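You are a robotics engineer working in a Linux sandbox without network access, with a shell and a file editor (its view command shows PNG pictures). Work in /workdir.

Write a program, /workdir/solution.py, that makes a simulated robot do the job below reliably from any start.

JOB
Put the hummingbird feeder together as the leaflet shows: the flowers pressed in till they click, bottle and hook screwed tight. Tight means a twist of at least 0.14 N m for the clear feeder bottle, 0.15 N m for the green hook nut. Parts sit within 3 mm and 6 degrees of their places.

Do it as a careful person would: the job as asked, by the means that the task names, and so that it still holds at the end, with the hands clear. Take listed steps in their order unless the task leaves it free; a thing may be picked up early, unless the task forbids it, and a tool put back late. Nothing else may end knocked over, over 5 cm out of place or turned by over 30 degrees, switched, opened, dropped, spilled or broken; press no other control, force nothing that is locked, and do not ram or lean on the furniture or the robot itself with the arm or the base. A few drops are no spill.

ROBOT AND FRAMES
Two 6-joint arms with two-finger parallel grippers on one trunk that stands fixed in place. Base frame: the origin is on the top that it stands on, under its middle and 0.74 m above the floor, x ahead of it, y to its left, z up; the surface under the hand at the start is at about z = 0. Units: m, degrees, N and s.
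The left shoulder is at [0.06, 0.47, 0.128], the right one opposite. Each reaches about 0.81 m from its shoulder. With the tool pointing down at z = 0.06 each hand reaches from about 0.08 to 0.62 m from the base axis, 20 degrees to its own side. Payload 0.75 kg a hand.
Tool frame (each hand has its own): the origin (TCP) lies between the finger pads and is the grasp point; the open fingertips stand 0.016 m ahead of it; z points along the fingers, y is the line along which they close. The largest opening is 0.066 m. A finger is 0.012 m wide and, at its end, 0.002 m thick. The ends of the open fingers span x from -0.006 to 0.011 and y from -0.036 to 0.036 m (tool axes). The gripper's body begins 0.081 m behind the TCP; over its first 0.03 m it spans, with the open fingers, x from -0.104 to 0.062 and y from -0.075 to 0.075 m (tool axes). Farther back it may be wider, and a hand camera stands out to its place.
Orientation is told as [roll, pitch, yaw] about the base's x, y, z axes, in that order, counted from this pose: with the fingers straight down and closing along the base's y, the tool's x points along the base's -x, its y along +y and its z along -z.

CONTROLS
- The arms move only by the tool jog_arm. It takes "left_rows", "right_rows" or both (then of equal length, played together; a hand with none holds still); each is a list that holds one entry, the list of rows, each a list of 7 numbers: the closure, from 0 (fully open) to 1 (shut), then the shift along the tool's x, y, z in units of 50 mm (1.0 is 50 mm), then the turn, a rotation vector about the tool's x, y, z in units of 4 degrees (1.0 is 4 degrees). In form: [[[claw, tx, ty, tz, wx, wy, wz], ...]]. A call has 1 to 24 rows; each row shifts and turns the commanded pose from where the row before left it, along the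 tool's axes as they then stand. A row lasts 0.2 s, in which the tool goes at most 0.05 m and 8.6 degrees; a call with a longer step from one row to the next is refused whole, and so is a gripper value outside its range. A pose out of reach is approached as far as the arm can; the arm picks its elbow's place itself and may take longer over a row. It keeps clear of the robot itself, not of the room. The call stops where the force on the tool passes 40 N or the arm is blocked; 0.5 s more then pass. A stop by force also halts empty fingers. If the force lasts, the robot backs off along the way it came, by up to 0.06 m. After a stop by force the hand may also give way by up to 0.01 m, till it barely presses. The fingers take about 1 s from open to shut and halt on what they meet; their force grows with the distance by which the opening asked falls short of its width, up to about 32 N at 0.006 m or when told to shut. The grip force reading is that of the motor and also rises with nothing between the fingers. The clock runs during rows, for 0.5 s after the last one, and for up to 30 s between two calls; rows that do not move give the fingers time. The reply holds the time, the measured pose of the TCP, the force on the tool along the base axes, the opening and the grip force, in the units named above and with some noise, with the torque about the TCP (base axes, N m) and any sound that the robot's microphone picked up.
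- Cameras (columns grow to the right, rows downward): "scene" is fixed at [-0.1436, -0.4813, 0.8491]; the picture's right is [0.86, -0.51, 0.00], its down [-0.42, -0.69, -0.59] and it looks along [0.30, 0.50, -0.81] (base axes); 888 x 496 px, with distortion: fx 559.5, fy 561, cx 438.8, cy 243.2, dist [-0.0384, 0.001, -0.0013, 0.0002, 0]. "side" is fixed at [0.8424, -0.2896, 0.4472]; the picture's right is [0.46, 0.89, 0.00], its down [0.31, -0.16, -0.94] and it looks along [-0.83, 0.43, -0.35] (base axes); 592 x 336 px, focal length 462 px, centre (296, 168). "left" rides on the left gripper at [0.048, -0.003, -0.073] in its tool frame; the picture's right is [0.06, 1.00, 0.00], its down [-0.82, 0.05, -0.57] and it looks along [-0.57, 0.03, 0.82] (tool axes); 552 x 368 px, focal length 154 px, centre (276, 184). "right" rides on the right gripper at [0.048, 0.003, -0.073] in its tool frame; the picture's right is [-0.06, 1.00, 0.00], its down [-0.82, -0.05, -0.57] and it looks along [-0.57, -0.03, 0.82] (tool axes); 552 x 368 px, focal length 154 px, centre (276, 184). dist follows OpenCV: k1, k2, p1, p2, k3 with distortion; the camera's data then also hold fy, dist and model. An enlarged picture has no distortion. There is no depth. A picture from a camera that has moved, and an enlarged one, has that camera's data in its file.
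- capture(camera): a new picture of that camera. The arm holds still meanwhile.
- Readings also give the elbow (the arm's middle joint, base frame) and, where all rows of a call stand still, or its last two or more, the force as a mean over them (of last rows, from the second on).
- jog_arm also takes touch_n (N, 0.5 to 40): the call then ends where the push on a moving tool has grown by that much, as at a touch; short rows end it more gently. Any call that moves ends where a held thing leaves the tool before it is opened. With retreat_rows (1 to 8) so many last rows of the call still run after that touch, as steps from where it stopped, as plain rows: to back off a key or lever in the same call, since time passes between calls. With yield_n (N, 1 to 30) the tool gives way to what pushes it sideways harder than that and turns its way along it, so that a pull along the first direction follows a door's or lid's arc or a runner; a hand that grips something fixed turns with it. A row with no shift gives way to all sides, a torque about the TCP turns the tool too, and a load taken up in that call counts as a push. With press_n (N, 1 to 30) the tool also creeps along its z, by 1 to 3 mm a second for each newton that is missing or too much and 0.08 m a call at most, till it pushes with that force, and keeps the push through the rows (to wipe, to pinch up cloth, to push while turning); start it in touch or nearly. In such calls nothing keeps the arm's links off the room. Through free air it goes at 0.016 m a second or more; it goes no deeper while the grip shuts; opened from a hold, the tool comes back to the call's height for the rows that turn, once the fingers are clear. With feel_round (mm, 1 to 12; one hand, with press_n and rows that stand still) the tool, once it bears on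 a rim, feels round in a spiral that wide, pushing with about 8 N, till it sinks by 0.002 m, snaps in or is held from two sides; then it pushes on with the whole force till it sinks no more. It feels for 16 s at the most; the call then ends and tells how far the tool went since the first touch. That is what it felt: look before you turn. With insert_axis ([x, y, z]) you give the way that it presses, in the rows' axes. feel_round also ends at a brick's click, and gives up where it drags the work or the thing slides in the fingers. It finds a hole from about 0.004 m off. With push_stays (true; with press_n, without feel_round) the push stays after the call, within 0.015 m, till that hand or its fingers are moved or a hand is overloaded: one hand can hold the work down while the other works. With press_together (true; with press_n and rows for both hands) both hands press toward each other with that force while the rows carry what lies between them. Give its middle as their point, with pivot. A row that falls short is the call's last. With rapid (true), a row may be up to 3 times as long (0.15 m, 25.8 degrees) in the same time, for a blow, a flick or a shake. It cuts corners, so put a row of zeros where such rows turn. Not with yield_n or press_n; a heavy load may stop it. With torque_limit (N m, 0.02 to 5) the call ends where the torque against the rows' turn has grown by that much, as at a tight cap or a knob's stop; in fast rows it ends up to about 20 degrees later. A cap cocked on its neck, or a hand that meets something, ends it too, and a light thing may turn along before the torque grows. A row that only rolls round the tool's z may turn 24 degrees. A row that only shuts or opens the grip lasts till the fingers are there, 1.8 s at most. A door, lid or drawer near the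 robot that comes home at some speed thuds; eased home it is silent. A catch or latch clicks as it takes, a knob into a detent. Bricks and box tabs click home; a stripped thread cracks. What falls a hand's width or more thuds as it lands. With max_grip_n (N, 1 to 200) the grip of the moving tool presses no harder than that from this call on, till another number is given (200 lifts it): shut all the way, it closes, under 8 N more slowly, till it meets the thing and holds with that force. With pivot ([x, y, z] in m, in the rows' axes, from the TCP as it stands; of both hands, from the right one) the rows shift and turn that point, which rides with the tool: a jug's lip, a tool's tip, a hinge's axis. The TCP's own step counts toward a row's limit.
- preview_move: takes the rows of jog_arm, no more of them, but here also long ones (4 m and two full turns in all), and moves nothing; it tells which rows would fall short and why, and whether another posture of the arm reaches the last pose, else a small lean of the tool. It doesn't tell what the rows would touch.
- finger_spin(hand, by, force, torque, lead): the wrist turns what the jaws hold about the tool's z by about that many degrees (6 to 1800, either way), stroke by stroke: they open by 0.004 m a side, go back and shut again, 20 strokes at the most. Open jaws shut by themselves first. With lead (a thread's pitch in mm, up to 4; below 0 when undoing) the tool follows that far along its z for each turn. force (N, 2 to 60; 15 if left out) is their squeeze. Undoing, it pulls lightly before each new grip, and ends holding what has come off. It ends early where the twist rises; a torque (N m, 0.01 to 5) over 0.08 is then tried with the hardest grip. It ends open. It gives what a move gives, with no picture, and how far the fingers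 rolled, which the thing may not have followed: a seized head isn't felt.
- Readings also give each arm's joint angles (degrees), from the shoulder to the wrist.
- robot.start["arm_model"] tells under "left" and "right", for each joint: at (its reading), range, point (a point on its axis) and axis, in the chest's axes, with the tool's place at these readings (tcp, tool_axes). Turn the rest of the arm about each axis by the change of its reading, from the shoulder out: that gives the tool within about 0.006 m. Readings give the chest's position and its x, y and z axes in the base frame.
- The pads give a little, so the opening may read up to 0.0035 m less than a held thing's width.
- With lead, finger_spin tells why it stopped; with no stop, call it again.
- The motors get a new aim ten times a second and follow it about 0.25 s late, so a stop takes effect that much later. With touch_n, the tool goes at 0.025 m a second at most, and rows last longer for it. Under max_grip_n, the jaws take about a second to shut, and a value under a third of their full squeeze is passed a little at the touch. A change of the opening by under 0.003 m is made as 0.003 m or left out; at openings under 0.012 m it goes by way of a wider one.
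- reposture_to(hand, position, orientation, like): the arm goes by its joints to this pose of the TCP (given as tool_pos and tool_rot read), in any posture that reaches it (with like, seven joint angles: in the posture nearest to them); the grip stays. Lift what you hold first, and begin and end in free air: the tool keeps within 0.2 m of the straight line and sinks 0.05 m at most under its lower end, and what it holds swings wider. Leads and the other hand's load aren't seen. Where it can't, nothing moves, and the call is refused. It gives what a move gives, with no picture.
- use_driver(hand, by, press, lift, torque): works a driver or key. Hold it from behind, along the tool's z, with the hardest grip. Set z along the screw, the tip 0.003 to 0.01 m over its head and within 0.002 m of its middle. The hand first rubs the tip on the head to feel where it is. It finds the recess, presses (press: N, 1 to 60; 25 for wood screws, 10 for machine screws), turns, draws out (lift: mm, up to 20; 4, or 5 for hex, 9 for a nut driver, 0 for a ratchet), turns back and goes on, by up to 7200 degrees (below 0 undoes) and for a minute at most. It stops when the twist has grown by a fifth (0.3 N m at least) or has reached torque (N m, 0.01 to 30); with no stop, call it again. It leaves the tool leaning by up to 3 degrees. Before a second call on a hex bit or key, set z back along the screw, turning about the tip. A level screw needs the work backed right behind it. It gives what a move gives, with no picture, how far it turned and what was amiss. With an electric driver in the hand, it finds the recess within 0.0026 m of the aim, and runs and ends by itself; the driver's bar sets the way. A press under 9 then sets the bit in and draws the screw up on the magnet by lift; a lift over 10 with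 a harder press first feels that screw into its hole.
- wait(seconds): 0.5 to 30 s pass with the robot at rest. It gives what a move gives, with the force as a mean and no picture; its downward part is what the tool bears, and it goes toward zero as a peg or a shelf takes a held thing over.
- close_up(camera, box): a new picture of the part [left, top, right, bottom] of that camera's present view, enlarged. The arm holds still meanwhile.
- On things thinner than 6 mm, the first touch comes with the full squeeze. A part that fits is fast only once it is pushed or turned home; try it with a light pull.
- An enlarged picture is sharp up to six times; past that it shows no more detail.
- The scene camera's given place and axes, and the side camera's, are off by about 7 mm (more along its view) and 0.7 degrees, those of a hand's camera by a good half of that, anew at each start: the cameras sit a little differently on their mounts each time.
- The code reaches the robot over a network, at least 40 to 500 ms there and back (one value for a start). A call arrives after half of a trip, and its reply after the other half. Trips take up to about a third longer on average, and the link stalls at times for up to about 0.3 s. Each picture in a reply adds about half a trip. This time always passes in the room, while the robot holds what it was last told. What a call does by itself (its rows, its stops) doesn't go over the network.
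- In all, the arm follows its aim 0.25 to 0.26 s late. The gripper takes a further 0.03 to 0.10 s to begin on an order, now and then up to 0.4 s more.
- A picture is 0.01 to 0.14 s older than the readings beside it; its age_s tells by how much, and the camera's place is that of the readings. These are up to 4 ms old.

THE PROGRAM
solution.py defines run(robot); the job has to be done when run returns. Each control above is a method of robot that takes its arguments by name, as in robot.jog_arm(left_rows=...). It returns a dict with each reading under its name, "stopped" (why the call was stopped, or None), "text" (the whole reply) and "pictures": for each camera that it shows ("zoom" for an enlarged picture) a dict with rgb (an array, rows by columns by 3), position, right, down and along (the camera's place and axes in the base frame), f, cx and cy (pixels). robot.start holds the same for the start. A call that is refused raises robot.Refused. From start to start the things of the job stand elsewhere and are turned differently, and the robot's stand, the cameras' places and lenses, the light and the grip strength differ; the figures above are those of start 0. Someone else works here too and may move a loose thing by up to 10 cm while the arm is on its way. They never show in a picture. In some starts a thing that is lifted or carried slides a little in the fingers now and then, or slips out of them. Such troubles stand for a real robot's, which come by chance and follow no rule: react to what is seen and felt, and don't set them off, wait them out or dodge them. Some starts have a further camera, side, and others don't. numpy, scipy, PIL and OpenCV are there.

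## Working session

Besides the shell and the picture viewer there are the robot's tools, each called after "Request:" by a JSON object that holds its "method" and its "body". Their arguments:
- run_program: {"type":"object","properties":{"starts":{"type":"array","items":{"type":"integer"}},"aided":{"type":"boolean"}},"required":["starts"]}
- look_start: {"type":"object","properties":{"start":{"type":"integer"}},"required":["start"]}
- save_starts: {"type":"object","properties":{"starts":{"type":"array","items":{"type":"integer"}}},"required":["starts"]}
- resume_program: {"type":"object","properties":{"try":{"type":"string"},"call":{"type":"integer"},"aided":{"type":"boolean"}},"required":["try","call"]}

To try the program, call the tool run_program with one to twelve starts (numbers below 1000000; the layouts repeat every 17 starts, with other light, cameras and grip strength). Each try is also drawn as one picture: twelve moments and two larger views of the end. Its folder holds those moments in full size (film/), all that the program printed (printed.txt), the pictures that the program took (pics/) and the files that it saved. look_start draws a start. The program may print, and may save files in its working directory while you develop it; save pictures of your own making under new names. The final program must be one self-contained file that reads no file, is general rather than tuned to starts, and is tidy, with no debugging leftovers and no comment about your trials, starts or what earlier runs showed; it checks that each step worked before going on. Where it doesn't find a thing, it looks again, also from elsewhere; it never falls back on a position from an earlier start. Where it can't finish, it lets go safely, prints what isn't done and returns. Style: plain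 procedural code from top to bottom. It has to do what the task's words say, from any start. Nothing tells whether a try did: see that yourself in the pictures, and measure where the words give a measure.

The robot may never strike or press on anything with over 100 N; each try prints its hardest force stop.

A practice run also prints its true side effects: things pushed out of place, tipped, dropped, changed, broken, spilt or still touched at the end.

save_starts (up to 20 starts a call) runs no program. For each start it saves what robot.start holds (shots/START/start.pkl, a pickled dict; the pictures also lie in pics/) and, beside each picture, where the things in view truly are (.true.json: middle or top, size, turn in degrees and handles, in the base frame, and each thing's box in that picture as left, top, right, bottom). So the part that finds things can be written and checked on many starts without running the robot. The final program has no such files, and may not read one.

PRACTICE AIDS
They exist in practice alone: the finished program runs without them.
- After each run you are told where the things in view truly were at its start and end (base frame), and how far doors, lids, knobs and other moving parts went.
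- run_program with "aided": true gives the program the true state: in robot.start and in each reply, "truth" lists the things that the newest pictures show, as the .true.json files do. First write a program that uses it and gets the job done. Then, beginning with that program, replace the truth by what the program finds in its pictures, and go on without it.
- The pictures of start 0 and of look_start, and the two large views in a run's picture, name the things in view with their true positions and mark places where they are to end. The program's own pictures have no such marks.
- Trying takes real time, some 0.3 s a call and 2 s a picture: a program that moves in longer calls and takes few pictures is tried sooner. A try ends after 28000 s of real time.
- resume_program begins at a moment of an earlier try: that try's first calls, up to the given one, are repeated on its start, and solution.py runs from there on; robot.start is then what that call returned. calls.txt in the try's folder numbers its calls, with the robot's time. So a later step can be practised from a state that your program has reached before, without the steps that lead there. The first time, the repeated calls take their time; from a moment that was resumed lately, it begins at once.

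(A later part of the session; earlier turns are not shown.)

```bash
cd /workdir && cat src/00_head* src/70_steps*
```

```text
import cv2
import numpy as np
from scipy.spatial.transform import Rotation

MM = 0.001
UP = np.array([0.0, 0.0, 1.0])
DOWNWARD = np.diag([-1.0, 1.0, -1.0])
HANDS = ("left", "right")


# ---------------------------------------------------------------- geometry

def turn(vector):
    """Rotation matrix of a rotation vector in radians."""
    return Rotation.from_rotvec(vector).as_matrix()


def turn_of(matrix):
    return Rotation.from_matrix(matrix).as_rotvec()


def spin(degrees):
    return turn(UP * np.radians(degrees))


def unit(v):
    return v / np.maximum(np.linalg.norm(v, axis=-1, keepdims=True), 1e-12)


def size(v):
    return float(np.linalg.norm(v))


def swing(a, b):
    """Shortest rotation that takes direction a to direction b."""
    axis = np.cross(a, b)
    return turn(unit(axis) * np.arctan2(size(axis), float(np.dot(a, b))))


def angle_between(a, b):
    return float(np.degrees(np.arctan2(size(np.cross(a, b)), np.dot(a, b))))


def heading(v):
    return float(np.degrees(np.arctan2(v[1], v[0])))


def bearing(degrees):
    return spin(degrees)[:, 0]


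def wrap(degrees, period=360.0):
    return (degrees + period / 2) % period - period / 2


def pose(position=(0.0, 0.0, 0.0), rotation=None):
    t = np.eye(4)
    t[:3, 3] = position
    if rotation is not None:
        t[:3, :3] = rotation
    return t


def inverse(t):
    return pose(-t[:3, :3].T @ t[:3, 3], t[:3, :3].T)


def place(t, points):
    return np.asarray(points, float) @ t[:3, :3].T + t[:3, 3]


def shifted(t, by):
    return pose(t[:3, 3] + by, t[:3, :3])


def difference(a, b):
    """The shift and turn that take pose a to pose b."""
    return np.r_[b[:3, 3] - a[:3, 3], turn_of(b[:3, :3] @ a[:3, :3].T)]


def yaw_of(t):
    return heading((swing(t[:3, 2], UP) @ t[:3, :3])[:, 0])


def tilt_of(t):
    return angle_between(t[:3, 2], UP)


def upright(t):
    return pose(t[:3, 3], spin(yaw_of(t)))


def settled(t):
    """The pose of a part set upright, unless it has fallen."""
    return upright(t) if tilt_of(t) < 5 else t



# ---------------------------------------------------------------- the leaflet's steps

RING_SEAT, FLOWER_DEPTH, BOTTLE_SEAT, ROOF_SEAT, NUT_SEAT = 6 * MM, 8 * MM, 27.7 * MM, 141.7 * MM, 175.5 * MM
COLLAR_TOP, STUD_TIP = 40 * MM, 187.7 * MM


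def note_loose(cell, arm):
    """Note that the held part is on the feeder now, and where, so that it is not lifted again."""
    cell["loose"] = inverse(cell["at"]["dish"]) @ held_parts(arm)[0][1]


def see_loose(cell, arm, shape):
    """Look at the part that was let go on the feeder. Returns its pose in the dish's frame."""
    cell["loose"] = inspect(cell, arm, shape, upright(cell["loose"]))
    if cell["loose"] is None:
        cell["at"][shape["name"]] = pose(cell["at"]["dish"][:3, 3])
        raise Trouble(f"the {shape['name']} is not on the feeder")
    return cell["loose"]


def confirm(cell, arm, shape, position):
    """Count the part that was let go on the feeder as fitted, if it is seen to sit at that position."""
    found = see_loose(cell, arm, shape)
    if size(found[:3, 3] - position) > 2.2 * MM or tilt_of(found) > 4.5:
        if shape is RING:
            cell["at"]["ring"], cell["loose"] = cell["at"]["dish"] @ found, None
        raise Trouble(f"the {shape['name']} is not down in its place")
    add_to_feeder(cell, shape, pose(position, spin(yaw_of(found))))


def put_ring(cell):
    if cell["loose"] is None:
        holds = [(0.0, pose(bearing(a) * 0.079 + UP * MM, tilted(a + side, 0)) @ pose(-PAD))
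                 for a in range(15, 360, 30) for side in (90, -90)]
        arm = fetch(cell, RING, holds)
        seat = carry_over(cell, arm, [(0.0, pose(UP * RING_SEAT, spin(90 * k))) for k in range(4)], 0.055)
        line_up(cell, arm, seat, [0.036, 0.024], 1.0 * MM)
        cell["loose"] = seat
        touch_down(arm, line_up(cell, arm, seat, [0.011, 0.004], 1.0 * MM)[2])
        ease_off(arm, true_pose(arm))
        let_go(arm, 0.014, 0.06)
    confirm(cell, cell["arms"][cell["working"]], RING, UP * RING_SEAT)


def press_till_click(arm, forces):
    """Press harder and harder till a click is heard."""
    stance = true_pose(arm)
    for force in forces:
        if "snap" not in arm["heard"]:
            bear_down(arm, stance, force, 1)
    ease_off(arm, stance)


def press_flower(cell, arm):
    """Press the flower that stands in its socket home with the shut fingertips."""
    holds = [tip_hold(0.023, yaw, 0) for yaw in range(0, 360, 30)]
    where = upright(cell["at"]["dish"] @ cell["loose"])
    hold = holds[easiest(arm, [(0.0, where @ hold) for hold in holds], 0.0, obstacles(cell), 0.02)]
    travel(cell, arm, shifted(where @ hold, UP * 0.012), LOW)
    goal = upright(cell["at"]["dish"] @ see_loose(cell, arm, FLOWER)) @ hold
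    set_opening(arm, 0.0)
    move(arm, goal, step=0.008)
    trim(arm, goal, PAD, 1.2 * MM, 2 * MM)
    touch_down(arm, 0.009)
    press_till_click(arm, (10, 15, 20, 24, 27, 30, 32, 32))
    rise(arm, 0.03)
    set_opening(arm, GRIPS["flower"][0])


def put_flower(cell):
    position = SOCKETS[len(cell["fitted"]) - 1] - UP * FLOWER_DEPTH
    if cell["loose"] is None:
        holds = [(0.12 * abs(lean), tip_hold(9.8 * MM, yaw, lean))
                 for yaw in range(18, 360, 36) for lean in (0, 10, -10, 20, -20)]
        arm = fetch(cell, FLOWER, holds)
        arm["heard"] = ""
        if len(cell["fitted"]) < 4:
            cell["at"]["flower"] = arm["taken_at"]
        seat = carry_over(cell, arm, [(0.0, pose(position, spin(yaw))) for yaw in range(0, 360, 15)], 0.03)
        off = enter(cell, arm, seat, FLOWER_DEPTH, 0.8 * MM)
        note_loose(cell, arm)
        cell["loose"][:3, 3] = position
        touch_down(arm, off[2])
        press_till_click(arm, (9, 9, 14, 16))
        let_go(arm, 0.036, 0.03)
    arm = cell["arms"][cell["working"]]
    if "snap" not in arm["heard"] or see_loose(cell, arm, FLOWER)[2, 3] > position[2] + 2 * MM:
        arm["heard"] = ""
        press_flower(cell, arm)
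    if "snap" not in arm["heard"]:
        press_flower(cell, arm)
    confirm(cell, arm, FLOWER, position)


def grip_loose(cell, shape, height):
    """Grip the part that is loose on the feeder along its axis. Returns the arm."""
    arm = cell["arms"][cell["working"]]
    if not arm["held"]:
        found = see_loose(cell, arm, shape)
        arm["held"] = (shape, inverse(true_pose(arm)) @ cell["at"]["dish"] @ found)
    regrip(arm, height)
    return arm


def put_bottle(cell):
    seat = pose(UP * BOTTLE_SEAT)
    if cell["loose"] is None:
        arm = fetch(cell, BOTTLE, BOTTLE_HOLDS)
        carry_over(cell, arm, [(0.0, seat @ pose(rotation=spin(yaw))) for yaw in range(0, 360, 15)], 0.035)
        off = enter(cell, arm, seat, COLLAR_TOP - BOTTLE_SEAT, 0.9 * MM)
        note_loose(cell, arm)
        touch_down(arm, off[2] - 4 * MM)
        ease_off(arm, true_pose(arm))
    arm = grip_loose(cell, BOTTLE, BOTTLE_GRIP)
    check_both(cell, arm, seat)
    run_down(cell, arm, seat, BOTTLE_GRIP, 14)
    if roll_room(arm) < 70:
        regrip(arm, BOTTLE_GRIP, -180)
    if not tighten(arm, 18):
        raise Trouble("the bottle did not get tight")
    cell["loose"] = seat
    let_go(arm, FULL_OPENING, 0.08)
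    confirm(cell, arm, BOTTLE, seat[:3, 3])


def stud_tip(cell, arm):
    """Where the tip of the fitted bottle's stud is seen to be from here."""
    where = upright(cell["at"]["dish"]) @ pose(UP * BOTTLE_SEAT)
    view = look(arm, extent(BOTTLE, where)[BOTTLE["edges"][::3, 2] > 0.08])
    found, share = fit(BOTTLE, where, view, (5, 2.5, 1.5, 1), (0.01, 0.01, 2 * MM, 0.4, 0.4, 1.0), held_parts(arm))
    if share < 0.55:
        raise Trouble("the bottle is no longer where it stood")
    return place(found, UP * (STUD_TIP - BOTTLE_SEAT))


def rehearse_roof(cell, arm):
    """The roof will hide the stud, so learn with the empty hand how a look from beside differs from one from above."""
    dish = upright(find(cell, cell["feeder"], arm))
    over = dish @ pose(UP * (STUD_TIP + 8 * MM))
    ways = [(yaw, lean) for yaw in range(0, 360, 20) for lean in (0, 12, 24, -12, -24, 36)]
    choices = [(0.1 * abs(lean), over @ tip_hold(22.5 * MM, yaw, lean)) for yaw, lean in ways]
    k = easiest(arm, choices, 0.04, obstacles(cell), 0.01)
    above, lean = choices[k][1], ways[k][1]
    choices = []
    for aside in [bearing(angle) * 0.11 for angle in range(0, 360, 30)]:
        view = {**arm["wide"], "camera": shifted(above, aside) @ arm["mount"]}
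        seen = outline(BOTTLE, dish @ pose(UP * BOTTLE_SEAT), view, [(ROOF, shifted(over, aside))])
        near_trunk = max(0.0, 0.11 - size(over[:2, 3] + aside[:2])) / MM
        choices.append((near_trunk - 0.1 * np.sum(seen["points"][:, 2] > 0.1), shifted(above, aside)))
    beside = choices[easiest(arm, choices, 0.04, obstacles(cell))][1]
    set_opening(arm, GRIPS["roof"][0])
    travel(cell, arm, shifted(above, -UP * 0.022), HIGH)
    follow_part(cell, arm, cell["feeder"])
    tip = stud_tip(cell, arm)
    move(arm, above)
    move(arm, beside)
    return {"lean": lean, "beside": beside, "offsets": arm["offsets"], "drift": tip - stud_tip(cell, arm)}


def lower_roof(cell):
    """Take the roof and let it down over the stud."""
    if holder(cell, "roof"):
        put_aside(cell, call_up(cell, holder(cell, "roof")))
    make_room(cell)
    arm = nearest_arm(cell, cell["at"]["roof"][:3, 3])
    rehearsal = rehearse_roof(cell, arm)
    find(cell, ROOF, arm)
    take(cell, call_up(cell, arm), ROOF, [(0.0, tip_hold(22.5 * MM, yaw, rehearsal["lean"])) for yaw in range(0, 360, 20)])
    arm["offsets"] = rehearsal["offsets"]
    travel(cell, arm, rehearsal["beside"], LOW)
    tip = stud_tip(cell, arm) + rehearsal["drift"]
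    cell["at"]["dish"], cell["seat"] = pose(tip - UP * STUD_TIP, spin(yaw_of(cell["at"]["dish"]))), pose(UP * ROOF_SEAT)
    for k, aside in enumerate([np.zeros(3)] + [bearing(120 * k + 60 * (k // 3)) * 1.7 * MM for k in range(6)]):
        check_held(arm)
        mouth = place(arm["held"][1], UP * 17 * MM)
        straightened = swing(held_parts(arm)[0][1][:3, 2], UP) @ true_pose(arm)[:3, :3]
        goal = pose(tip + aside - arc_drift(arm, tip) + UP * 4 * MM, straightened) @ pose(-mouth)
        if k == 0:
            move(arm, shifted(goal, UP * 0.021))
            move(arm, goal, step=0.012)
        trim(arm, goal, mouth, 0.7 * MM, 1.6 * MM, tries=8)
        touch_down(arm, place(true_pose(arm), mouth)[2] - tip[2] + 7 * MM)
        if place(true_pose(arm), mouth)[2] < tip[2] - 4 * MM:
            break
        sink(arm, -6 * MM)
    else:
        raise Trouble("the roof did not go onto the stud")
    move(arm, shifted(true_pose(arm), UP * (ROOF_SEAT + 6 * MM - held_parts(arm)[0][1][2, 3])), step=0.004)
    touch_down(arm, held_parts(arm)[0][1][2, 3] - ROOF_SEAT + 2 * MM)
    ease_off(arm, true_pose(arm))
    cell["loose"] = cell["seat"]
    let_go(arm, GRIPS["roof"][0], 0.03)


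def put_roof(cell):
    if cell["loose"] is None:
        lower_roof(cell)
    arm, where = cell["arms"][cell["working"]], cell["at"]["dish"] @ pose(UP * ROOF_SEAT)
    for _ in range(3):
        found, share = fit(ROOF, where, look(arm, extent(ROOF, where)), (6, 3, 1.5, 1), (5 * MM, 5 * MM, 5 * MM, 4, 4, 1))
        if share > GOOD_FIT["roof"] and abs(found[2, 3] - where[2, 3]) < 3 * MM and tilt_of(found) < 5:
            add_to_feeder(cell, ROOF, pose(UP * ROOF_SEAT))
            return
        rise(arm, 0.015)
    cell["at"]["roof"], cell["loose"] = pose(where[:3, 3] * [1, 1, 0]), None
    raise Trouble("the roof does not rest on the bottle")


def put_nut(cell):
    seat = pose(UP * NUT_SEAT)
    if cell["loose"] is None:
        arm = fetch(cell, NUT, axial_holds(NUT_GRIP, [a + b for a in (0, 180) for b in range(-45, 46, 15)]))
        carry_over(cell, arm, with_room_to_roll(cell, arm, NUT_SEAT), 0.025)
        off = enter(cell, arm, seat, STUD_TIP - NUT_SEAT, 0.8 * MM)
        note_loose(cell, arm)
        touch_down(arm, off[2] - 5 * MM)
    else:
        arm = grip_loose(cell, NUT, NUT_GRIP)
    run_down(cell, arm, seat, NUT_GRIP, 11)
    across = wrap(heading(true_pose(arm)[:3, 0]) - yaw_of(held_parts(arm)[0][1]), 180)
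    regrip(arm, HOOK_GRIP, across - 180 * (roll_room(arm) - across < 90), 2 * MM)
    tight = tighten(arm, 24)
    note_loose(cell, arm)
    cell["loose"][:3, 3] = seat[:3, 3]
    let_go(arm, GRIPS["nut"][0], 0.02)
    if not tight:
        raise Trouble("the nut did not get tight")
    confirm(cell, arm, NUT, seat[:3, 3])


# ---------------------------------------------------------------- the job

STEPS = ([("ring", put_ring)] + [("flower", put_flower)] * 4
         + [("bottle", put_bottle), ("roof", put_roof), ("nut", put_nut)])


def set_up(cell):
    """Get the arms out of the cameras' way, the outer one first, and learn how their own cameras sit and see."""
    for arm in sorted(cell["arms"].values(), key=lambda arm: -arm["read"][1, 3] * np.sign(arm["points"][1, 1])):
        move(arm, within_reach(arm, shifted(true_pose(arm), UP * max(0.0, 0.3 - arm["read"][2, 3]))), rest=0)
        park(cell, arm)
        arm["balance"] = balance_of(cell["robot"].capture(camera=arm["hand"])["pictures"][arm["hand"]])
        if not any(find_mount(arm) for _ in range(3)):
            print(f"The {arm['hand']} camera does not show its fingertips clearly.")


def survey(cell):
    """Find the parts, and how far forward and back they stand."""
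    set_up(cell)
    pictures = fixed_pictures(cell)
    for shape in (DISH, RING, ROOF, FLOWER, NUT, BOTTLE):
        points = sightings(cell, shape, pictures)
        if shape is BOTTLE and "flower" in cell["at"]:
            board = cell["at"]["flower"][:3, 3]
            points = [point for point in points if size(point - board) < 0.17] + [board]
        if points:
            cell["at"][shape["name"]] = pose(points[0])
    ends = [where[0, 3] + way * (breadth(cell, name) + 0.02) for name, where in cell["at"].items() for way in (-1, 1)]
    cell["span"] = (min(ends + [-0.05]), max(ends + [0.28]))
    for shape in (BOTTLE, RING, ROOF, NUT, DISH):
        if shape["name"] not in cell["at"] or shape["name"] in ("bottle", "nut", "dish"):
            find(cell, shape, cell["arms"].get(cell["working"]))
    cell["surveyed"] = True
    make_room(cell)


def get_clear(cell):
    """Draw the working hand back. It lets go of a part that is on the feeder already, and notes where one fell."""
    arm = cell["arms"].get(cell["working"])
    if not arm:
        return
    jog(arm, still(arm, 2))
    if arm["held"] and arm["width"] < arm["held_width"] - 3 * MM and cell["loose"] is None:
        shape, where = held_parts(arm)[0]
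        if cell["seat"] is not None and size((cell["at"]["dish"] @ cell["seat"] - where)[:2, 3]) < 0.012:
            cell["loose"] = cell["seat"]
        else:
            cell["at"][shape["name"]] = pose(where[:3, 3] * [1, 1, 0])
        let_go(arm, GRIPS[shape["name"]][0], 0.02)
    elif arm["held"] and cell["loose"] is not None:
        ease_off(arm, true_pose(arm))
        note_loose(cell, arm)
        let_go(arm, GRIPS[arm["held"][0]["name"]][0], GRIPS[arm["held"][0]["name"]][2])
    elif cell["loose"] is None:
        if not arm["held"]:
            set_opening(arm, max(arm["width"], 0.03))
        rise(arm, 0.04)
    cell["seat"] = None


def recover(cell, wanted):
    """After a failure: get clear, see where the feeder is, and put down any part but the wanted one."""
    get_clear(cell)
    if holder(cell, "dish"):
        put_down(cell, holder(cell, "dish"), holder(cell, "dish")["taken_at"][:3, 3] * [1, 1, 0])
    if cell["surveyed"] and cell["loose"] is None:
        arm = cell["arms"].get(cell["working"])
        find(cell, cell["feeder"], arm if arm and not arm["held"] else None)
    for arm in cell["arms"].values():
        if arm["held"] and arm["held"][0]["name"] != wanted:
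            put_aside(cell, call_up(cell, arm))


def leave(cell):
    """Put down whatever a hand still holds, and take the hands away."""
    if len(cell["fitted"]) < len(STEPS):
        get_clear(cell)
    for arm in cell["arms"].values():
        if arm["held"]:
            put_aside(cell, call_up(cell, arm))
    if cell["working"]:
        rise(cell["arms"][cell["working"]], 0.03)
        park(cell, cell["arms"][cell["working"]])


def succeeds(action, cell, *details):
    try:
        action(cell, *details)
        return True
    except (Trouble, cell["robot"].Refused) as trouble:
        print(f"Trouble: {trouble}.")
        return False


def assemble(cell):
    while len(cell["fitted"]) < len(STEPS) and cell["failures"] < 6:
        name, step = STEPS[len(cell["fitted"])] if cell["surveyed"] else (None, survey)
        worked = (cell["failures"] == 0 or succeeds(recover, cell, name)) and succeeds(step, cell)
        cell["failures"] = 0 if worked else cell["failures"] + 1
        for arm in cell["arms"].values():
            arm["leeway"] = 1.5 * cell["failures"]
    for _ in range(3):
        if succeeds(leave, cell):
            break
    left = [name for name, _ in STEPS[len(cell["fitted"]):]]
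    print("Not fitted: " + ", ".join(left) + "." if left else "The feeder is put together.")


def run(robot):
    assemble({"robot": robot, "arms": {hand: new_arm(robot, hand) for hand in HANDS}, "working": None, "surveyed": False,
              "at": {}, "fitted": [], "loose": None, "seat": None, "failures": 0, "feeder": DISH, "span": (-0.5, 0.8),
              "bare": np.zeros(MAP.shape[:2], bool)})
```

```bash
cd /workdir && cat src/10_models* src/20_vision*
```

```text
# ---------------------------------------------------------------- the parts' shapes, in millimetres
#
# An edge is a point, its tangent, the signed radius of the tube that it outlines, and its kind.
# A solid is an upright tube: x, y, foot, top, outer and inner radius.
# A mark is a circle on which a colour is expected (weight over 0) or not expected: colour, radius, height, weight.

STEP, RED_LINE = 0, 1


def rim(radius, z, count, x=0.0, y=0.0, tube=0.0, arc=(0.0, 360.0), kind=STEP):
    angles = np.radians(np.linspace(*arc, count, endpoint=False) + 1.0)
    return [[x + radius * np.cos(a), y + radius * np.sin(a), z, -np.sin(a), np.cos(a), 0.0, side, kind]
            for a in angles for side in {tube, -tube}]


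def rod(a, b, radius, count):
    a, b = np.array(a, float), np.array(b, float)
    return [[*(a + (b - a) * (k + 0.5) / count), *unit(b - a), side, STEP]
            for k in range(count) for side in {radius, -radius}]


def shape_of(name, edges, solids, marks, **facts):
    return {"name": name, "edges": np.array(edges, float) * [MM, MM, MM, 1, 1, 1, MM, 1],
            "solids": np.array(solids, float) * MM, "marks": marks, "colour": marks[0][0], **facts}


def dish_shape():
    edges = (rim(58, 0, 100) + rim(58, 6, 100) + rim(54, 23, 100) + rim(51, 26, 100) + rim(18, 40, 50)
             + rim(14.65, 40, 50) + rim(18, 26, 40) + rod((0, 0, 6), (0, 0, 23), 54, 6) + rod((0, 0, 26), (0, 0, 40), 18, 5))
    solids = [(0, 0, 0, 6, 58, -1), (0, 0, 0, 23, 54, -1), (0, 0, 0, 26, 51, -1), (0, 0, 0, 40, 18, 14.65)]
    for x, y, _ in SOCKETS / MM:
        edges += rim(7.5, 35, 24, x, y) + rim(4.7, 35, 20, x, y) + rim(7.5, 26, 20, x, y) + rod((x, y, 26), (x, y, 35), 7.5, 3)
        solids.append((x, y, 0, 35, 7.5, 4.7))
    marks = [("red", 26, 26, 0.4), ("red", 47, 22, 0.6), ("red", 74, 12, -0.7), ("pale", 74, 12, -0.5)]
    return shape_of("dish", edges, solids, marks, period=90, yaw_step=3, rest=0.0, level=(0.3, 0.7 * MM))


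def ring_shape():
    edges = rim(58.6, 14, 100) + rim(55.7, 14, 100) + rim(58.6, 0, 100) + rim(55.7, 0, 100) + rim(79, 3.1, 100, tube=3.0)
    for k in range(4):
        edges += rod(bearing(90 * k) * 61 + UP * 3, bearing(90 * k) * 74 + UP * 3, 2.6, 9)
    solids = [(0, 0, 0, 14, 58.6, 55.7), (0, 0, 1.0, 5.2, 81.3, 76.7)]
    marks = [("green", 57, 10, 0.6), ("green", 79, 4, 0.6), ("green", 38, 0, -0.6), ("green", 95, 0, -0.6)]
    return shape_of("ring", edges, solids, marks, period=90, yaw_step=1.8, rest=0.0, level=(0.4, 1.0 * MM))


def flower_shape():
    edges = rim(4.0, 18.4, 24) + rim(1.85, 18.4, 12) + rim(4.5, 17.2, 24)
    solids = [(0, 0, 8, 18.4, 4.0, 1.85), (0, 0, 8, 17.2, 8.5, -1)]
    for angle in range(0, 360, 72):
        x, y, _ = bearing(angle) * 8.25
        arc = (angle - 90, angle + 90)
        edges += rim(5.77, 16.5, 18, x, y, arc=arc) + rim(5.77, 8.5, 18, x, y, arc=arc) + rod((x, y, 8), (x, y, 15), 5.77, 4)
        solids.append((x, y, 8.5, 16.5, 5.77, -1))
    marks = [("yellow", 9, 14, 1.0), ("yellow", 23, 11, -0.8), ("pale", 23, 11, -0.4)]
    return shape_of("flower", edges, solids, marks, period=72, yaw_step=6, rest=0.010, level=(None, 2.0 * MM))


def bottle_shape():
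    edges = (rim(26, 124.2, 80) + rim(22, 130.2, 60) + rim(26, 33.6, 50) + rim(3.0, 160, 20)
             + rod((0, 0, 35), (0, 0, 122), 26, 25) + rod((0, 0, 142), (0, 0, 158), 3.92, 10))
    for z in (54.9, 84.0, 113.4):
        edges += rim(26.15, z, 90, kind=RED_LINE)
    solids = [(0, 0, 33.6, 124.2, 26, -1), (0, 0, 22, 130.2, 22, -1), (0, 0, 0, 30, 14, -1), (0, 0, 0, 160, 3.92, -1)]
    marks = [("pale", 15, 60, 0.3), ("pale", 15, 95, 0.3), ("pale", 15, 128, 0.4), ("pale", 46, 100, -0.8)]
    return shape_of("bottle", edges, solids, marks, period=0, rest=0.006, level=(0.8, 2.0 * MM))


def roof_shape():
    edges = (rim(61, 0, 150) + rim(26, 20, 40) + rim(11, 33.7, 40) + rim(11, 20, 40) + rim(4.3, 33.7, 24)
             + rod((0, 0, 20), (0, 0, 33.7), 11, 5))
    solids = [(0, 0, 0, 33.7, 11, 4.3)] + [(0, 0, -0.5, 2.5 * k + 0.01, 61 - 4.375 * k, 4.3) for k in range(9)]
    marks = [("red", 26, 20, 0.4), ("red", 52, 5, 0.6), ("red", 73, 2, -0.7), ("pale", 73, 2, -0.5)]
    return shape_of("roof", edges, solids, marks, period=0, rest=0.0, level=(0.5, 1.2 * MM))


def nut_shape():
    edges = rim(12.5, 0, 50) + rim(12.5, 15, 50) + rim(8, 19, 30) + rod((0, 0, 0), (0, 0, 15), 12.5, 8)
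    solids = [(0, 0, 0, 15, 12.5, -1), (0, 0, 0, 19, 8, -1)]
    for a in np.radians(np.linspace(-10, 200, 24)):
        edges += [[10.8 * np.cos(a), 0, 38 + 10.8 * np.sin(a), -np.sin(a), 0, np.cos(a), side, STEP] for side in (2.3, -2.3)]
    for a in np.radians(np.linspace(-15, 250, 30)):
        solids.append((10.8 * np.cos(a), 0, 36.5 + 10.8 * np.sin(a), 39.5 + 10.8 * np.sin(a), 1.7, -1))
    marks = [("green", 4, 14, 0.4), ("green", 9, 9, 0.6), ("green", 30, 6, -1.0), ("pale", 30, 6, -0.6)]
    return shape_of("nut", edges, solids, marks, period=180, yaw_step=7.5, rest=0.0, level=(None, 2.0 * MM))


def joined(base, part, seat):
    """The shape of a base with a part upright on it. The ring, and later the roof, leads the search for it."""
    edges, solids, facts = part["edges"].copy(), part["solids"].copy(), {}
    if part is RING or part is ROOF:
        facts = {"guide": (part, seat), "marks": [(c, r, z + seat[2, 3] / MM, w) for c, r, z, w in part["marks"]]}
    if part is RING:
        edges, solids = edges[:0], solids + np.array([0, 0, -5, 1, 1.7, -1.1]) * MM
    if part is FLOWER:
        facts = {"period": 360}
    if part is ROOF:
        base = {**base, "edges": base["edges"][base["edges"][:, 2] > seat[2, 3]], "period": 0, "level": ROOF["level"]}
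    edges[:, :3], edges[:, 3:6] = place(seat, edges[:, :3]), edges[:, 3:6] @ seat[:3, :3].T
    solids[:, :3], solids[:, 3] = place(seat, solids[:, :3]), solids[:, 3] + seat[2, 3]
    return {**base, **facts, "edges": np.vstack([base["edges"], edges]), "solids": np.vstack([base["solids"], solids])}


SOCKETS = np.array([bearing(45 + 90 * k) * 39 + UP * 35 for k in range(4)]) * MM
DISH, RING, FLOWER, BOTTLE, ROOF, NUT = (dish_shape(), ring_shape(), flower_shape(), bottle_shape(), roof_shape(),
                                         nut_shape())
LYING_BOTTLE = {**BOTTLE, "marks": [("pale", 16, 22, 0.7), ("pale", 42, 22, 0.8), ("pale", 100, 22, -1.0)]}
SHAPES = {shape["name"]: shape for shape in (DISH, RING, FLOWER, BOTTLE, ROOF, NUT)}

# ---------------------------------------------------------------- pictures

def camera_of(picture):
    axes = np.array([picture["right"], picture["down"], picture["along"]], float).T
    return pose(picture["position"], Rotation.from_matrix(axes).as_matrix())


def view_of(picture, camera, balance=1.0):
    """A picture with its camera's pose (x right, y down, z along)."""
    rgb = cv2.GaussianBlur(picture["rgb"].astype(np.float32), (0, 0), 0.8)
    return {"camera": camera, "rgb": np.float32(rgb * balance), "root": np.sqrt(rgb + 10), "colours": {},
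            "focal": np.array([picture["f"], picture.get("fy", picture["f"])]),
            "centre": np.array([picture["cx"], picture["cy"]]) - 0.5, "hidden": np.zeros(rgb.shape[:2], np.float32),
            "k1": float(picture["dist"][0]) if picture.get("dist") is not None else 0.0}


def balance_of(picture):
    """Gains that take away the camera's colour cast, judged by the teal table top."""
    rgb = picture["rgb"].reshape(-1, 3).astype(float) + 1
    table = rgb[(rgb[:, 1:].min(1) > 1.15 * rgb[:, 0]) & (rgb[:, 2] > 0.8 * rgb[:, 1]) & (rgb[:, 1] > 40)]
    if len(table) < 0.03 * len(rgb):
        return np.ones(3)
    gains = np.array([0.63, 1.0, 1.11]) / np.median(table / table[:, 1:2], axis=0)
    return np.clip(gains ** [0.6, 1.0, 1.0], 0.75, 1.3)


def project(view, points):
    """Pixels and depths of points."""
    p = place(inverse(view["camera"]), points)
    xy = p[..., :2] / np.maximum(p[..., 2:], 1e-3)
    xy = xy * (1 + view["k1"] * np.minimum((xy ** 2).sum(-1, keepdims=True), 2.0))
    return xy * view["focal"] + view["centre"], p[..., 2]


def ray(view, pixel):
    xy = (np.asarray(pixel, float) - view["centre"]) / view["focal"]
    xy = xy / (1 + view["k1"] * (xy ** 2).sum(-1, keepdims=True))
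    return unit(np.concatenate([xy, np.ones(xy.shape[:-1] + (1,))], -1) @ view["camera"][:3, :3].T)


def at_height(view, pixel, z):
    eye, d = view["camera"][:3, 3], ray(view, pixel)
    return eye + d * ((z - eye[2]) / np.minimum(d[..., 2:], -1e-3))


def sample(image, pixels):
    flat = pixels.reshape(-1, 2).astype(np.float32)
    padded = np.concatenate([flat, np.zeros((-len(flat) % 512, 2), np.float32)]).reshape(-1, 512, 2)
    values = cv2.remap(image, padded, None, cv2.INTER_LINEAR, borderMode=cv2.BORDER_REPLICATE)
    return values.reshape((-1,) + image.shape[2:])[:len(flat)].reshape(pixels.shape[:-1] + image.shape[2:])


def inside(view, pixels, margin=2):
    h, w = view["rgb"].shape[:2]
    return (pixels >= margin).all(-1) & (pixels[..., 0] < w - 1 - margin) & (pixels[..., 1] < h - 1 - margin)


def ramp(x, low, high):
    return np.clip((x - low) / (high - low), 0, 1)


def colour(view, name):
    """How much each pixel looks like that colour, from 0 to 1."""
    if name not in view["colours"]:
        r, g, b = np.moveaxis(view["rgb"], -1, 0)
        total = r + g + b + 20
        if name == "red":
            m = ramp((r - g) / total, 0.02, 0.14) * ramp((r - 2 * g + b) / np.maximum(r - g, 5), 0.35, 0.65)
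        elif name == "green":
            m = ramp((g - b) / total, 0.0, 0.06) * ramp((g - r) / total, 0.03, 0.10)
        elif name == "yellow":
            m = ramp((g - b) / total, 0.135, 0.2) * ramp((r - g) / total, -0.07, -0.03)
        elif name == "orange":
            m = ramp((r - g) / total, 0.14, 0.20) * ramp((g - b) / total, 0.02, 0.07)
        elif name == "wood":
            m = ramp((r - b) / total, 0.08, 0.16) * ramp((g - b) / total, 0.03, 0.07)
        elif name == "table":
            m = ramp((b - r) / total, 0.04, 0.09) * ramp((g - r) / total, 0.03, 0.07) * ramp((g - b) / total, 0.06, 0.0)
        elif name == "pale":
            low, high = np.minimum(np.minimum(r, g), b), np.maximum(np.maximum(r, g), b)
            m = ramp(low / (high + 5), 0.66, 0.80) * ramp(low, 55, 85)
        else:
            low, high = np.minimum(np.minimum(r, g), b), np.maximum(np.maximum(r, g), b)
            m = ramp(high, 75, 55) * ramp(high - low, 24, 14)
        view["colours"][name] = m.astype(np.float32)
    return view["colours"][name]


# ---------------------------------------------------------------- fitting a shape to a picture

def blocked(shape, eye, ends, shrink):
    """Which straight lines from the eye to the ends (in the shape's frame) pass through its solids."""
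    x, y, z0, z1, outer, inner = shape["solids"].T
    d = ends - eye
    dz = np.where(np.abs(d[:, 2:]) < 1e-9, 1e-9, d[:, 2:])
    ta, tb = (z0 + shrink - eye[2]) / dz, (z1 - shrink - eye[2]) / dz
    t0, t1 = np.maximum(np.minimum(ta, tb), 0), np.minimum(np.maximum(ta, tb), 1)
    ox, oy, dx, dy = eye[0] - x, eye[1] - y, d[:, :1], d[:, 1:2]
    nearest = np.clip(-(ox * dx + oy * dy) / np.maximum(dx * dx + dy * dy, 1e-12), t0, np.maximum(t0, t1))
    least, first, last = [np.hypot(ox + dx * t, oy + dy * t) for t in (nearest, t0, t1)]
    return ((t1 > t0) & (least < outer - shrink) & (np.maximum(first, last) > inner + shrink)).any(1)


def outline(shape, where, view, others=()):
    """The edges that this view shows, in the shape's frame, and on which side of each the background lies."""
    eye = place(inverse(where), view["camera"][:3, 3])
    middle, along, offset, kind = np.split(shape["edges"], [3, 6, 7], axis=1)
    across = unit(np.cross(along, middle - eye))
    points = middle + offset * across
    sight = unit(points - eye)
    seen = ~blocked(shape, eye, points - sight * 0.6 * MM, 0.3 * MM)
    seen &= np.linalg.norm(np.cross(along, sight), axis=1) > 0.25
    pixels, depth = project(view, place(where, points))
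    seen &= inside(view, pixels, 3) & (depth > 0.01) & (sample(view["hidden"], pixels) < 0.5)
    for other, other_where in others:
        into = inverse(other_where) @ where
        seen &= ~blocked(other, place(into, eye), place(into, points - sight * 2 * MM), -0.7 * MM)
    points, along, across, sight, kind = [a[seen] for a in (points, along, across, sight, kind[:, 0])]
    solid = [blocked(shape, eye, points + sight * 0.3 + across * side * MM * (1 + 0.3 / size(eye)), 0.0) for side in (1, -1)]
    return {"points": points, "along": along, "across": across, "kind": kind,
            "side": (solid[1].astype(float) - solid[0]) * (kind == STEP)}


def edge_lines(view, where, edges):
    """Each edge's pixel, its normal in the picture and the pixels to a metre along that normal."""
    pixels, ahead, beside = [project(view, place(where, edges["points"] + step * 1e-4))[0]
                             for step in (0.0, edges["along"], edges["across"])]
    normal = unit(ahead - pixels)[:, ::-1] * [-1, 1]
    scale = ((beside - pixels) * normal).sum(1) / 1e-4
    return pixels, normal * np.sign(scale)[:, None], np.abs(scale)


def nearest_edges(view, edges, pixels, normal, reach, tint=None):
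    """How many pixels along its normal each edge seems to lie, and how clear it is there."""
    half = int(np.clip(np.ceil(reach.max()), 4, 40))
    steps = np.arange(-half - 1, half + 2)[None, :] * np.maximum(reach / half, 0.7)[:, None]
    line = pixels[:, None] + normal[:, None] * steps[..., None]
    beside = (normal[:, ::-1] * [-1, 1])[:, None] * 1.5
    profile = sum(sample(colour(view, tint) if tint else view["root"], line + beside * k) for k in (-1, 0, 1)) / 3
    if tint:
        strength = np.maximum((profile[:, :-2] - profile[:, 2:]) * edges["side"][:, None], 0) * 4
    else:
        redness = profile[:, 1:-1, 0] - profile[:, 1:-1, 1]
        strength = np.where(edges["kind"][:, None] == RED_LINE, (redness - redness.min(1, keepdims=True)) * 0.7,
                            np.linalg.norm(profile[:, :-2] - profile[:, 2:], axis=-1) * 1.6)
    valid = inside(view, line[:, 2:-2]) & (sample(view["hidden"], line[:, 2:-2]) < 0.5)
    mid, before, after = strength[:, 1:-1], strength[:, :-2], strength[:, 2:]
    peak = (mid >= before) & (mid > after) & valid & (mid > 0.3)
    shift = 0.5 * (before - after) / np.minimum(before - 2 * mid + after, -1e-6)
    spots = steps[:, 2:-2] + np.clip(shift, -0.5, 0.5) * (steps[:, 1:2] - steps[:, :1])
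    merit = peak * np.minimum(mid, 2.0) * np.exp(-2.0 * (spots / np.maximum(reach, 2.5)[:, None]) ** 2)
    best = (np.arange(len(pixels)), merit.argmax(1))
    return spots[best], np.minimum(mid[best], 1.0) * peak[best]


def nudge(where, step):
    return pose(where[:3, 3] + step[:3], turn(step[3:]) @ where[:3, :3])


def pull_onto_edges(view, where, edges, reach, prior, slack, tint=None):
    """Move a pose till the edges lie on the picture's. Returns it and the share of edges that match.

    slack tells how far the pose may be from the prior: metres along and degrees about the axes of the view's frame.
    """
    stiff = 1 / np.r_[slack[:3], np.radians(slack[3:])] ** 2
    for _ in range(4):
        pixels, normal, scale = edge_lines(view, where, edges)
        gap, clear = nearest_edges(view, edges, pixels, normal, reach * scale, tint)
        slopes = np.stack([((project(view, place(nudge(where, e * 1e-5), edges["points"]))[0] - pixels) * normal).sum(1)
                           for e in np.eye(6)], 1) / 1e-5
        spread = np.maximum(0.35 * reach * scale, 0.7)
        step = np.zeros(6)
        for width in (2.5, 1.5, 1.0):
            weight = 0.1 * clear / (1 + ((gap - slopes @ step) / (spread * width)) ** 2) ** 2 / spread ** 2
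            step = np.linalg.solve(slopes.T @ (slopes * weight[:, None]) + np.diag(stiff),
                                   slopes.T @ (gap * weight) + stiff * difference(where, prior))
        where = nudge(where, step)
    return where, float(np.mean((clear > 0.4) & (np.abs(gap - slopes @ step) < np.maximum(0.3 * MM * scale, 0.9))))


def fit(shape, where, view, reaches, slack, others=(), prior=None, by_colour=False):
    """Fit a shape to the picture, searching less and less far; by_colour uses only the outline of its colour."""
    prior, share = where if prior is None else prior, 0.0
    for reach in reaches:
        edges = outline(shape, where, view, others)
        if by_colour:
            edges = {key: value[edges["side"] != 0] for key, value in edges.items()}
        if len(edges["points"]) < 20:
            return where, 0.0
        where, share = pull_onto_edges(view, where, edges, reach * MM, prior, slack, shape["colour"] if by_colour else None)
    return where, share


def edge_support(shape, where, view, others=()):
    """Mean clearness of the picture's edges right on the shape's edges."""
    edges = outline(shape, where, view, others)
    if len(edges["points"]) < 20:
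        return 0.0
    pixels, normal, scale = edge_lines(view, where, edges)
    gap, clear = nearest_edges(view, edges, pixels, normal, 1.5 * MM * scale)
    return float(np.mean(clear * np.exp(-(gap / np.maximum(0.9 * MM * scale, 1.0)) ** 2)))


def best_turned(shape, where, view, others, span):
    """The pose turned about the part's axis to where its edges suit the picture best."""
    count = int(min(span, shape["period"] / 2) / shape["yaw_step"])
    turned = [where @ pose(rotation=spin(k * shape["yaw_step"])) for k in sorted(range(-count, count + 1), key=abs)]
    return max(turned, key=lambda t: edge_support(shape, t, view, others))


def fit_near(shape, where, view, slack, others=()):
    """Fit a shape whose pose is known to a few millimetres and degrees."""
    rough = fit(shape, where, view, (5, 2.5), slack, others)[0]
    if shape["period"]:
        rough = best_turned(shape, rough, view, others, 3 * shape["yaw_step"])
    return fit(shape, rough, view, (2, 1.2, 1), slack, others, pose(where[:3, 3], swing(rough[:3, 2], where[:3, 2]) @ rough[:3, :3]))


def fit_afresh(shape, where, view, slack, others=()):
    """Fit a shape whose place is known to a centimetre and whose yaw is not known."""
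    guide, seat = shape.get("guide", (shape, np.eye(4)))
    rough = fit(guide, where @ seat, view, (10, 5), slack, others, by_colour=True)[0] @ inverse(seat)
    if shape is FLOWER or shape is NUT:
        turned = [fit(shape, rough @ pose(rotation=spin(a)), view, (3,), slack, others, by_colour=True)[0]
                  for a in np.arange(0, shape["period"], 2 * shape["yaw_step"])]
        rough = max(turned, key=lambda t: edge_support(shape, t, view, others))
    elif shape["period"]:
        rough = best_turned(shape, fit(shape, rough, view, (3, 1.5), slack, others)[0], view, others, 180)
    return fit(shape, rough, view, (3, 1.5, 1), slack, others, pose(where[:3, 3], swing(rough[:3, 2], where[:3, 2]) @ rough[:3, :3]))


# For a fallen part: the tilts and turns about its axis that are tried, the height of its middle, how far to search.
FALLS = {"ring": ((0, 12), (0,), 0.005, (12, 6)), "flower": ((0, 38, 90, 180), (0, 24, 48), 0.0125, (7, 3)),
         "bottle": ((90,), (0,), 0.08, (30, 15, 6)), "roof": ((0, 15), (0,), 0.01, (14, 6)),
         "nut": ((0, 103), (0, 90, 180, 270), 0.009, (12, 5))}


def fit_fallen(shape, point, view, others=()):
    """Fit a part that may lie any way round at about that point."""
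    tilts, turns, middle, reaches = FALLS[shape["name"]]
    slack = (0.03, 0.03, 0.015, 12, 12, 15)
    starts = [pose(point + UP * min(middle, 0.022), spin(way) @ turn([0, np.radians(tilt), 0]) @ spin(own)) @ pose(-UP * middle)
              for tilt in tilts for own in turns for way in range(0, 360 if 0 < tilt < 180 else 30, 30)]
    rough = sorted((fit(shape, start, view, reaches, slack, others, by_colour=True) for start in starts), key=lambda entry: -entry[1])
    rough = [best_turned(shape, where, view, others, 45) if shape is RING else where for where, _ in rough[:12]]
    return max((fit(shape, where, view, (3, 2, 1.2, 1), slack, others) for where in rough), key=lambda entry: entry[1])


def likely_places(shape, view, middle, reach, count):
    """The places round a middle where the picture's colours best suit a standing part, with their scores."""
    pitch = 3 * MM if reach < 0.2 else 4 * MM
    border = max(mark[1] for mark in shape["marks"]) * MM
    steps = np.arange(-reach - border, reach + border + pitch / 2, pitch)
    grid = np.stack(np.broadcast_arrays(middle[0] + steps[:, None], middle[1] + steps[None, :], shape["rest"]), -1)
    score = np.zeros(grid.shape[:2], np.float32)
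    for tint, radius, height, weight in shape["marks"]:
        pixels, depth = project(view, grid + UP * height * MM)
        shown = inside(view, pixels) & (depth > 0.02) & (sample(view["hidden"], pixels) < 0.5)
        circle = np.zeros((2 * int(radius * MM / pitch) + 5,) * 2, np.float32)
        distance = np.hypot(*(np.indices(circle.shape) - len(circle) // 2)) * pitch
        circle[:] = np.maximum(1 - np.abs(distance - radius * MM) / pitch, 0)
        found, counted = [cv2.filter2D(np.float32(a), -1, circle / circle.sum(), borderType=cv2.BORDER_CONSTANT)
                          for a in (sample(colour(view, tint), pixels) * shown, shown)]
        score += weight * found / np.maximum(counted, 0.6)
    score[np.abs(grid - grid.mean((0, 1))).max(-1) > reach] = -1
    places = []
    for _ in range(count):
        at = np.unravel_index(score.argmax(), score.shape)
        places.append((float(score[at]), grid[at]))
        score[np.linalg.norm(grid - grid[at], axis=-1) < max(0.035, shape["solids"][:, 4].max())] = -1
    return places
```

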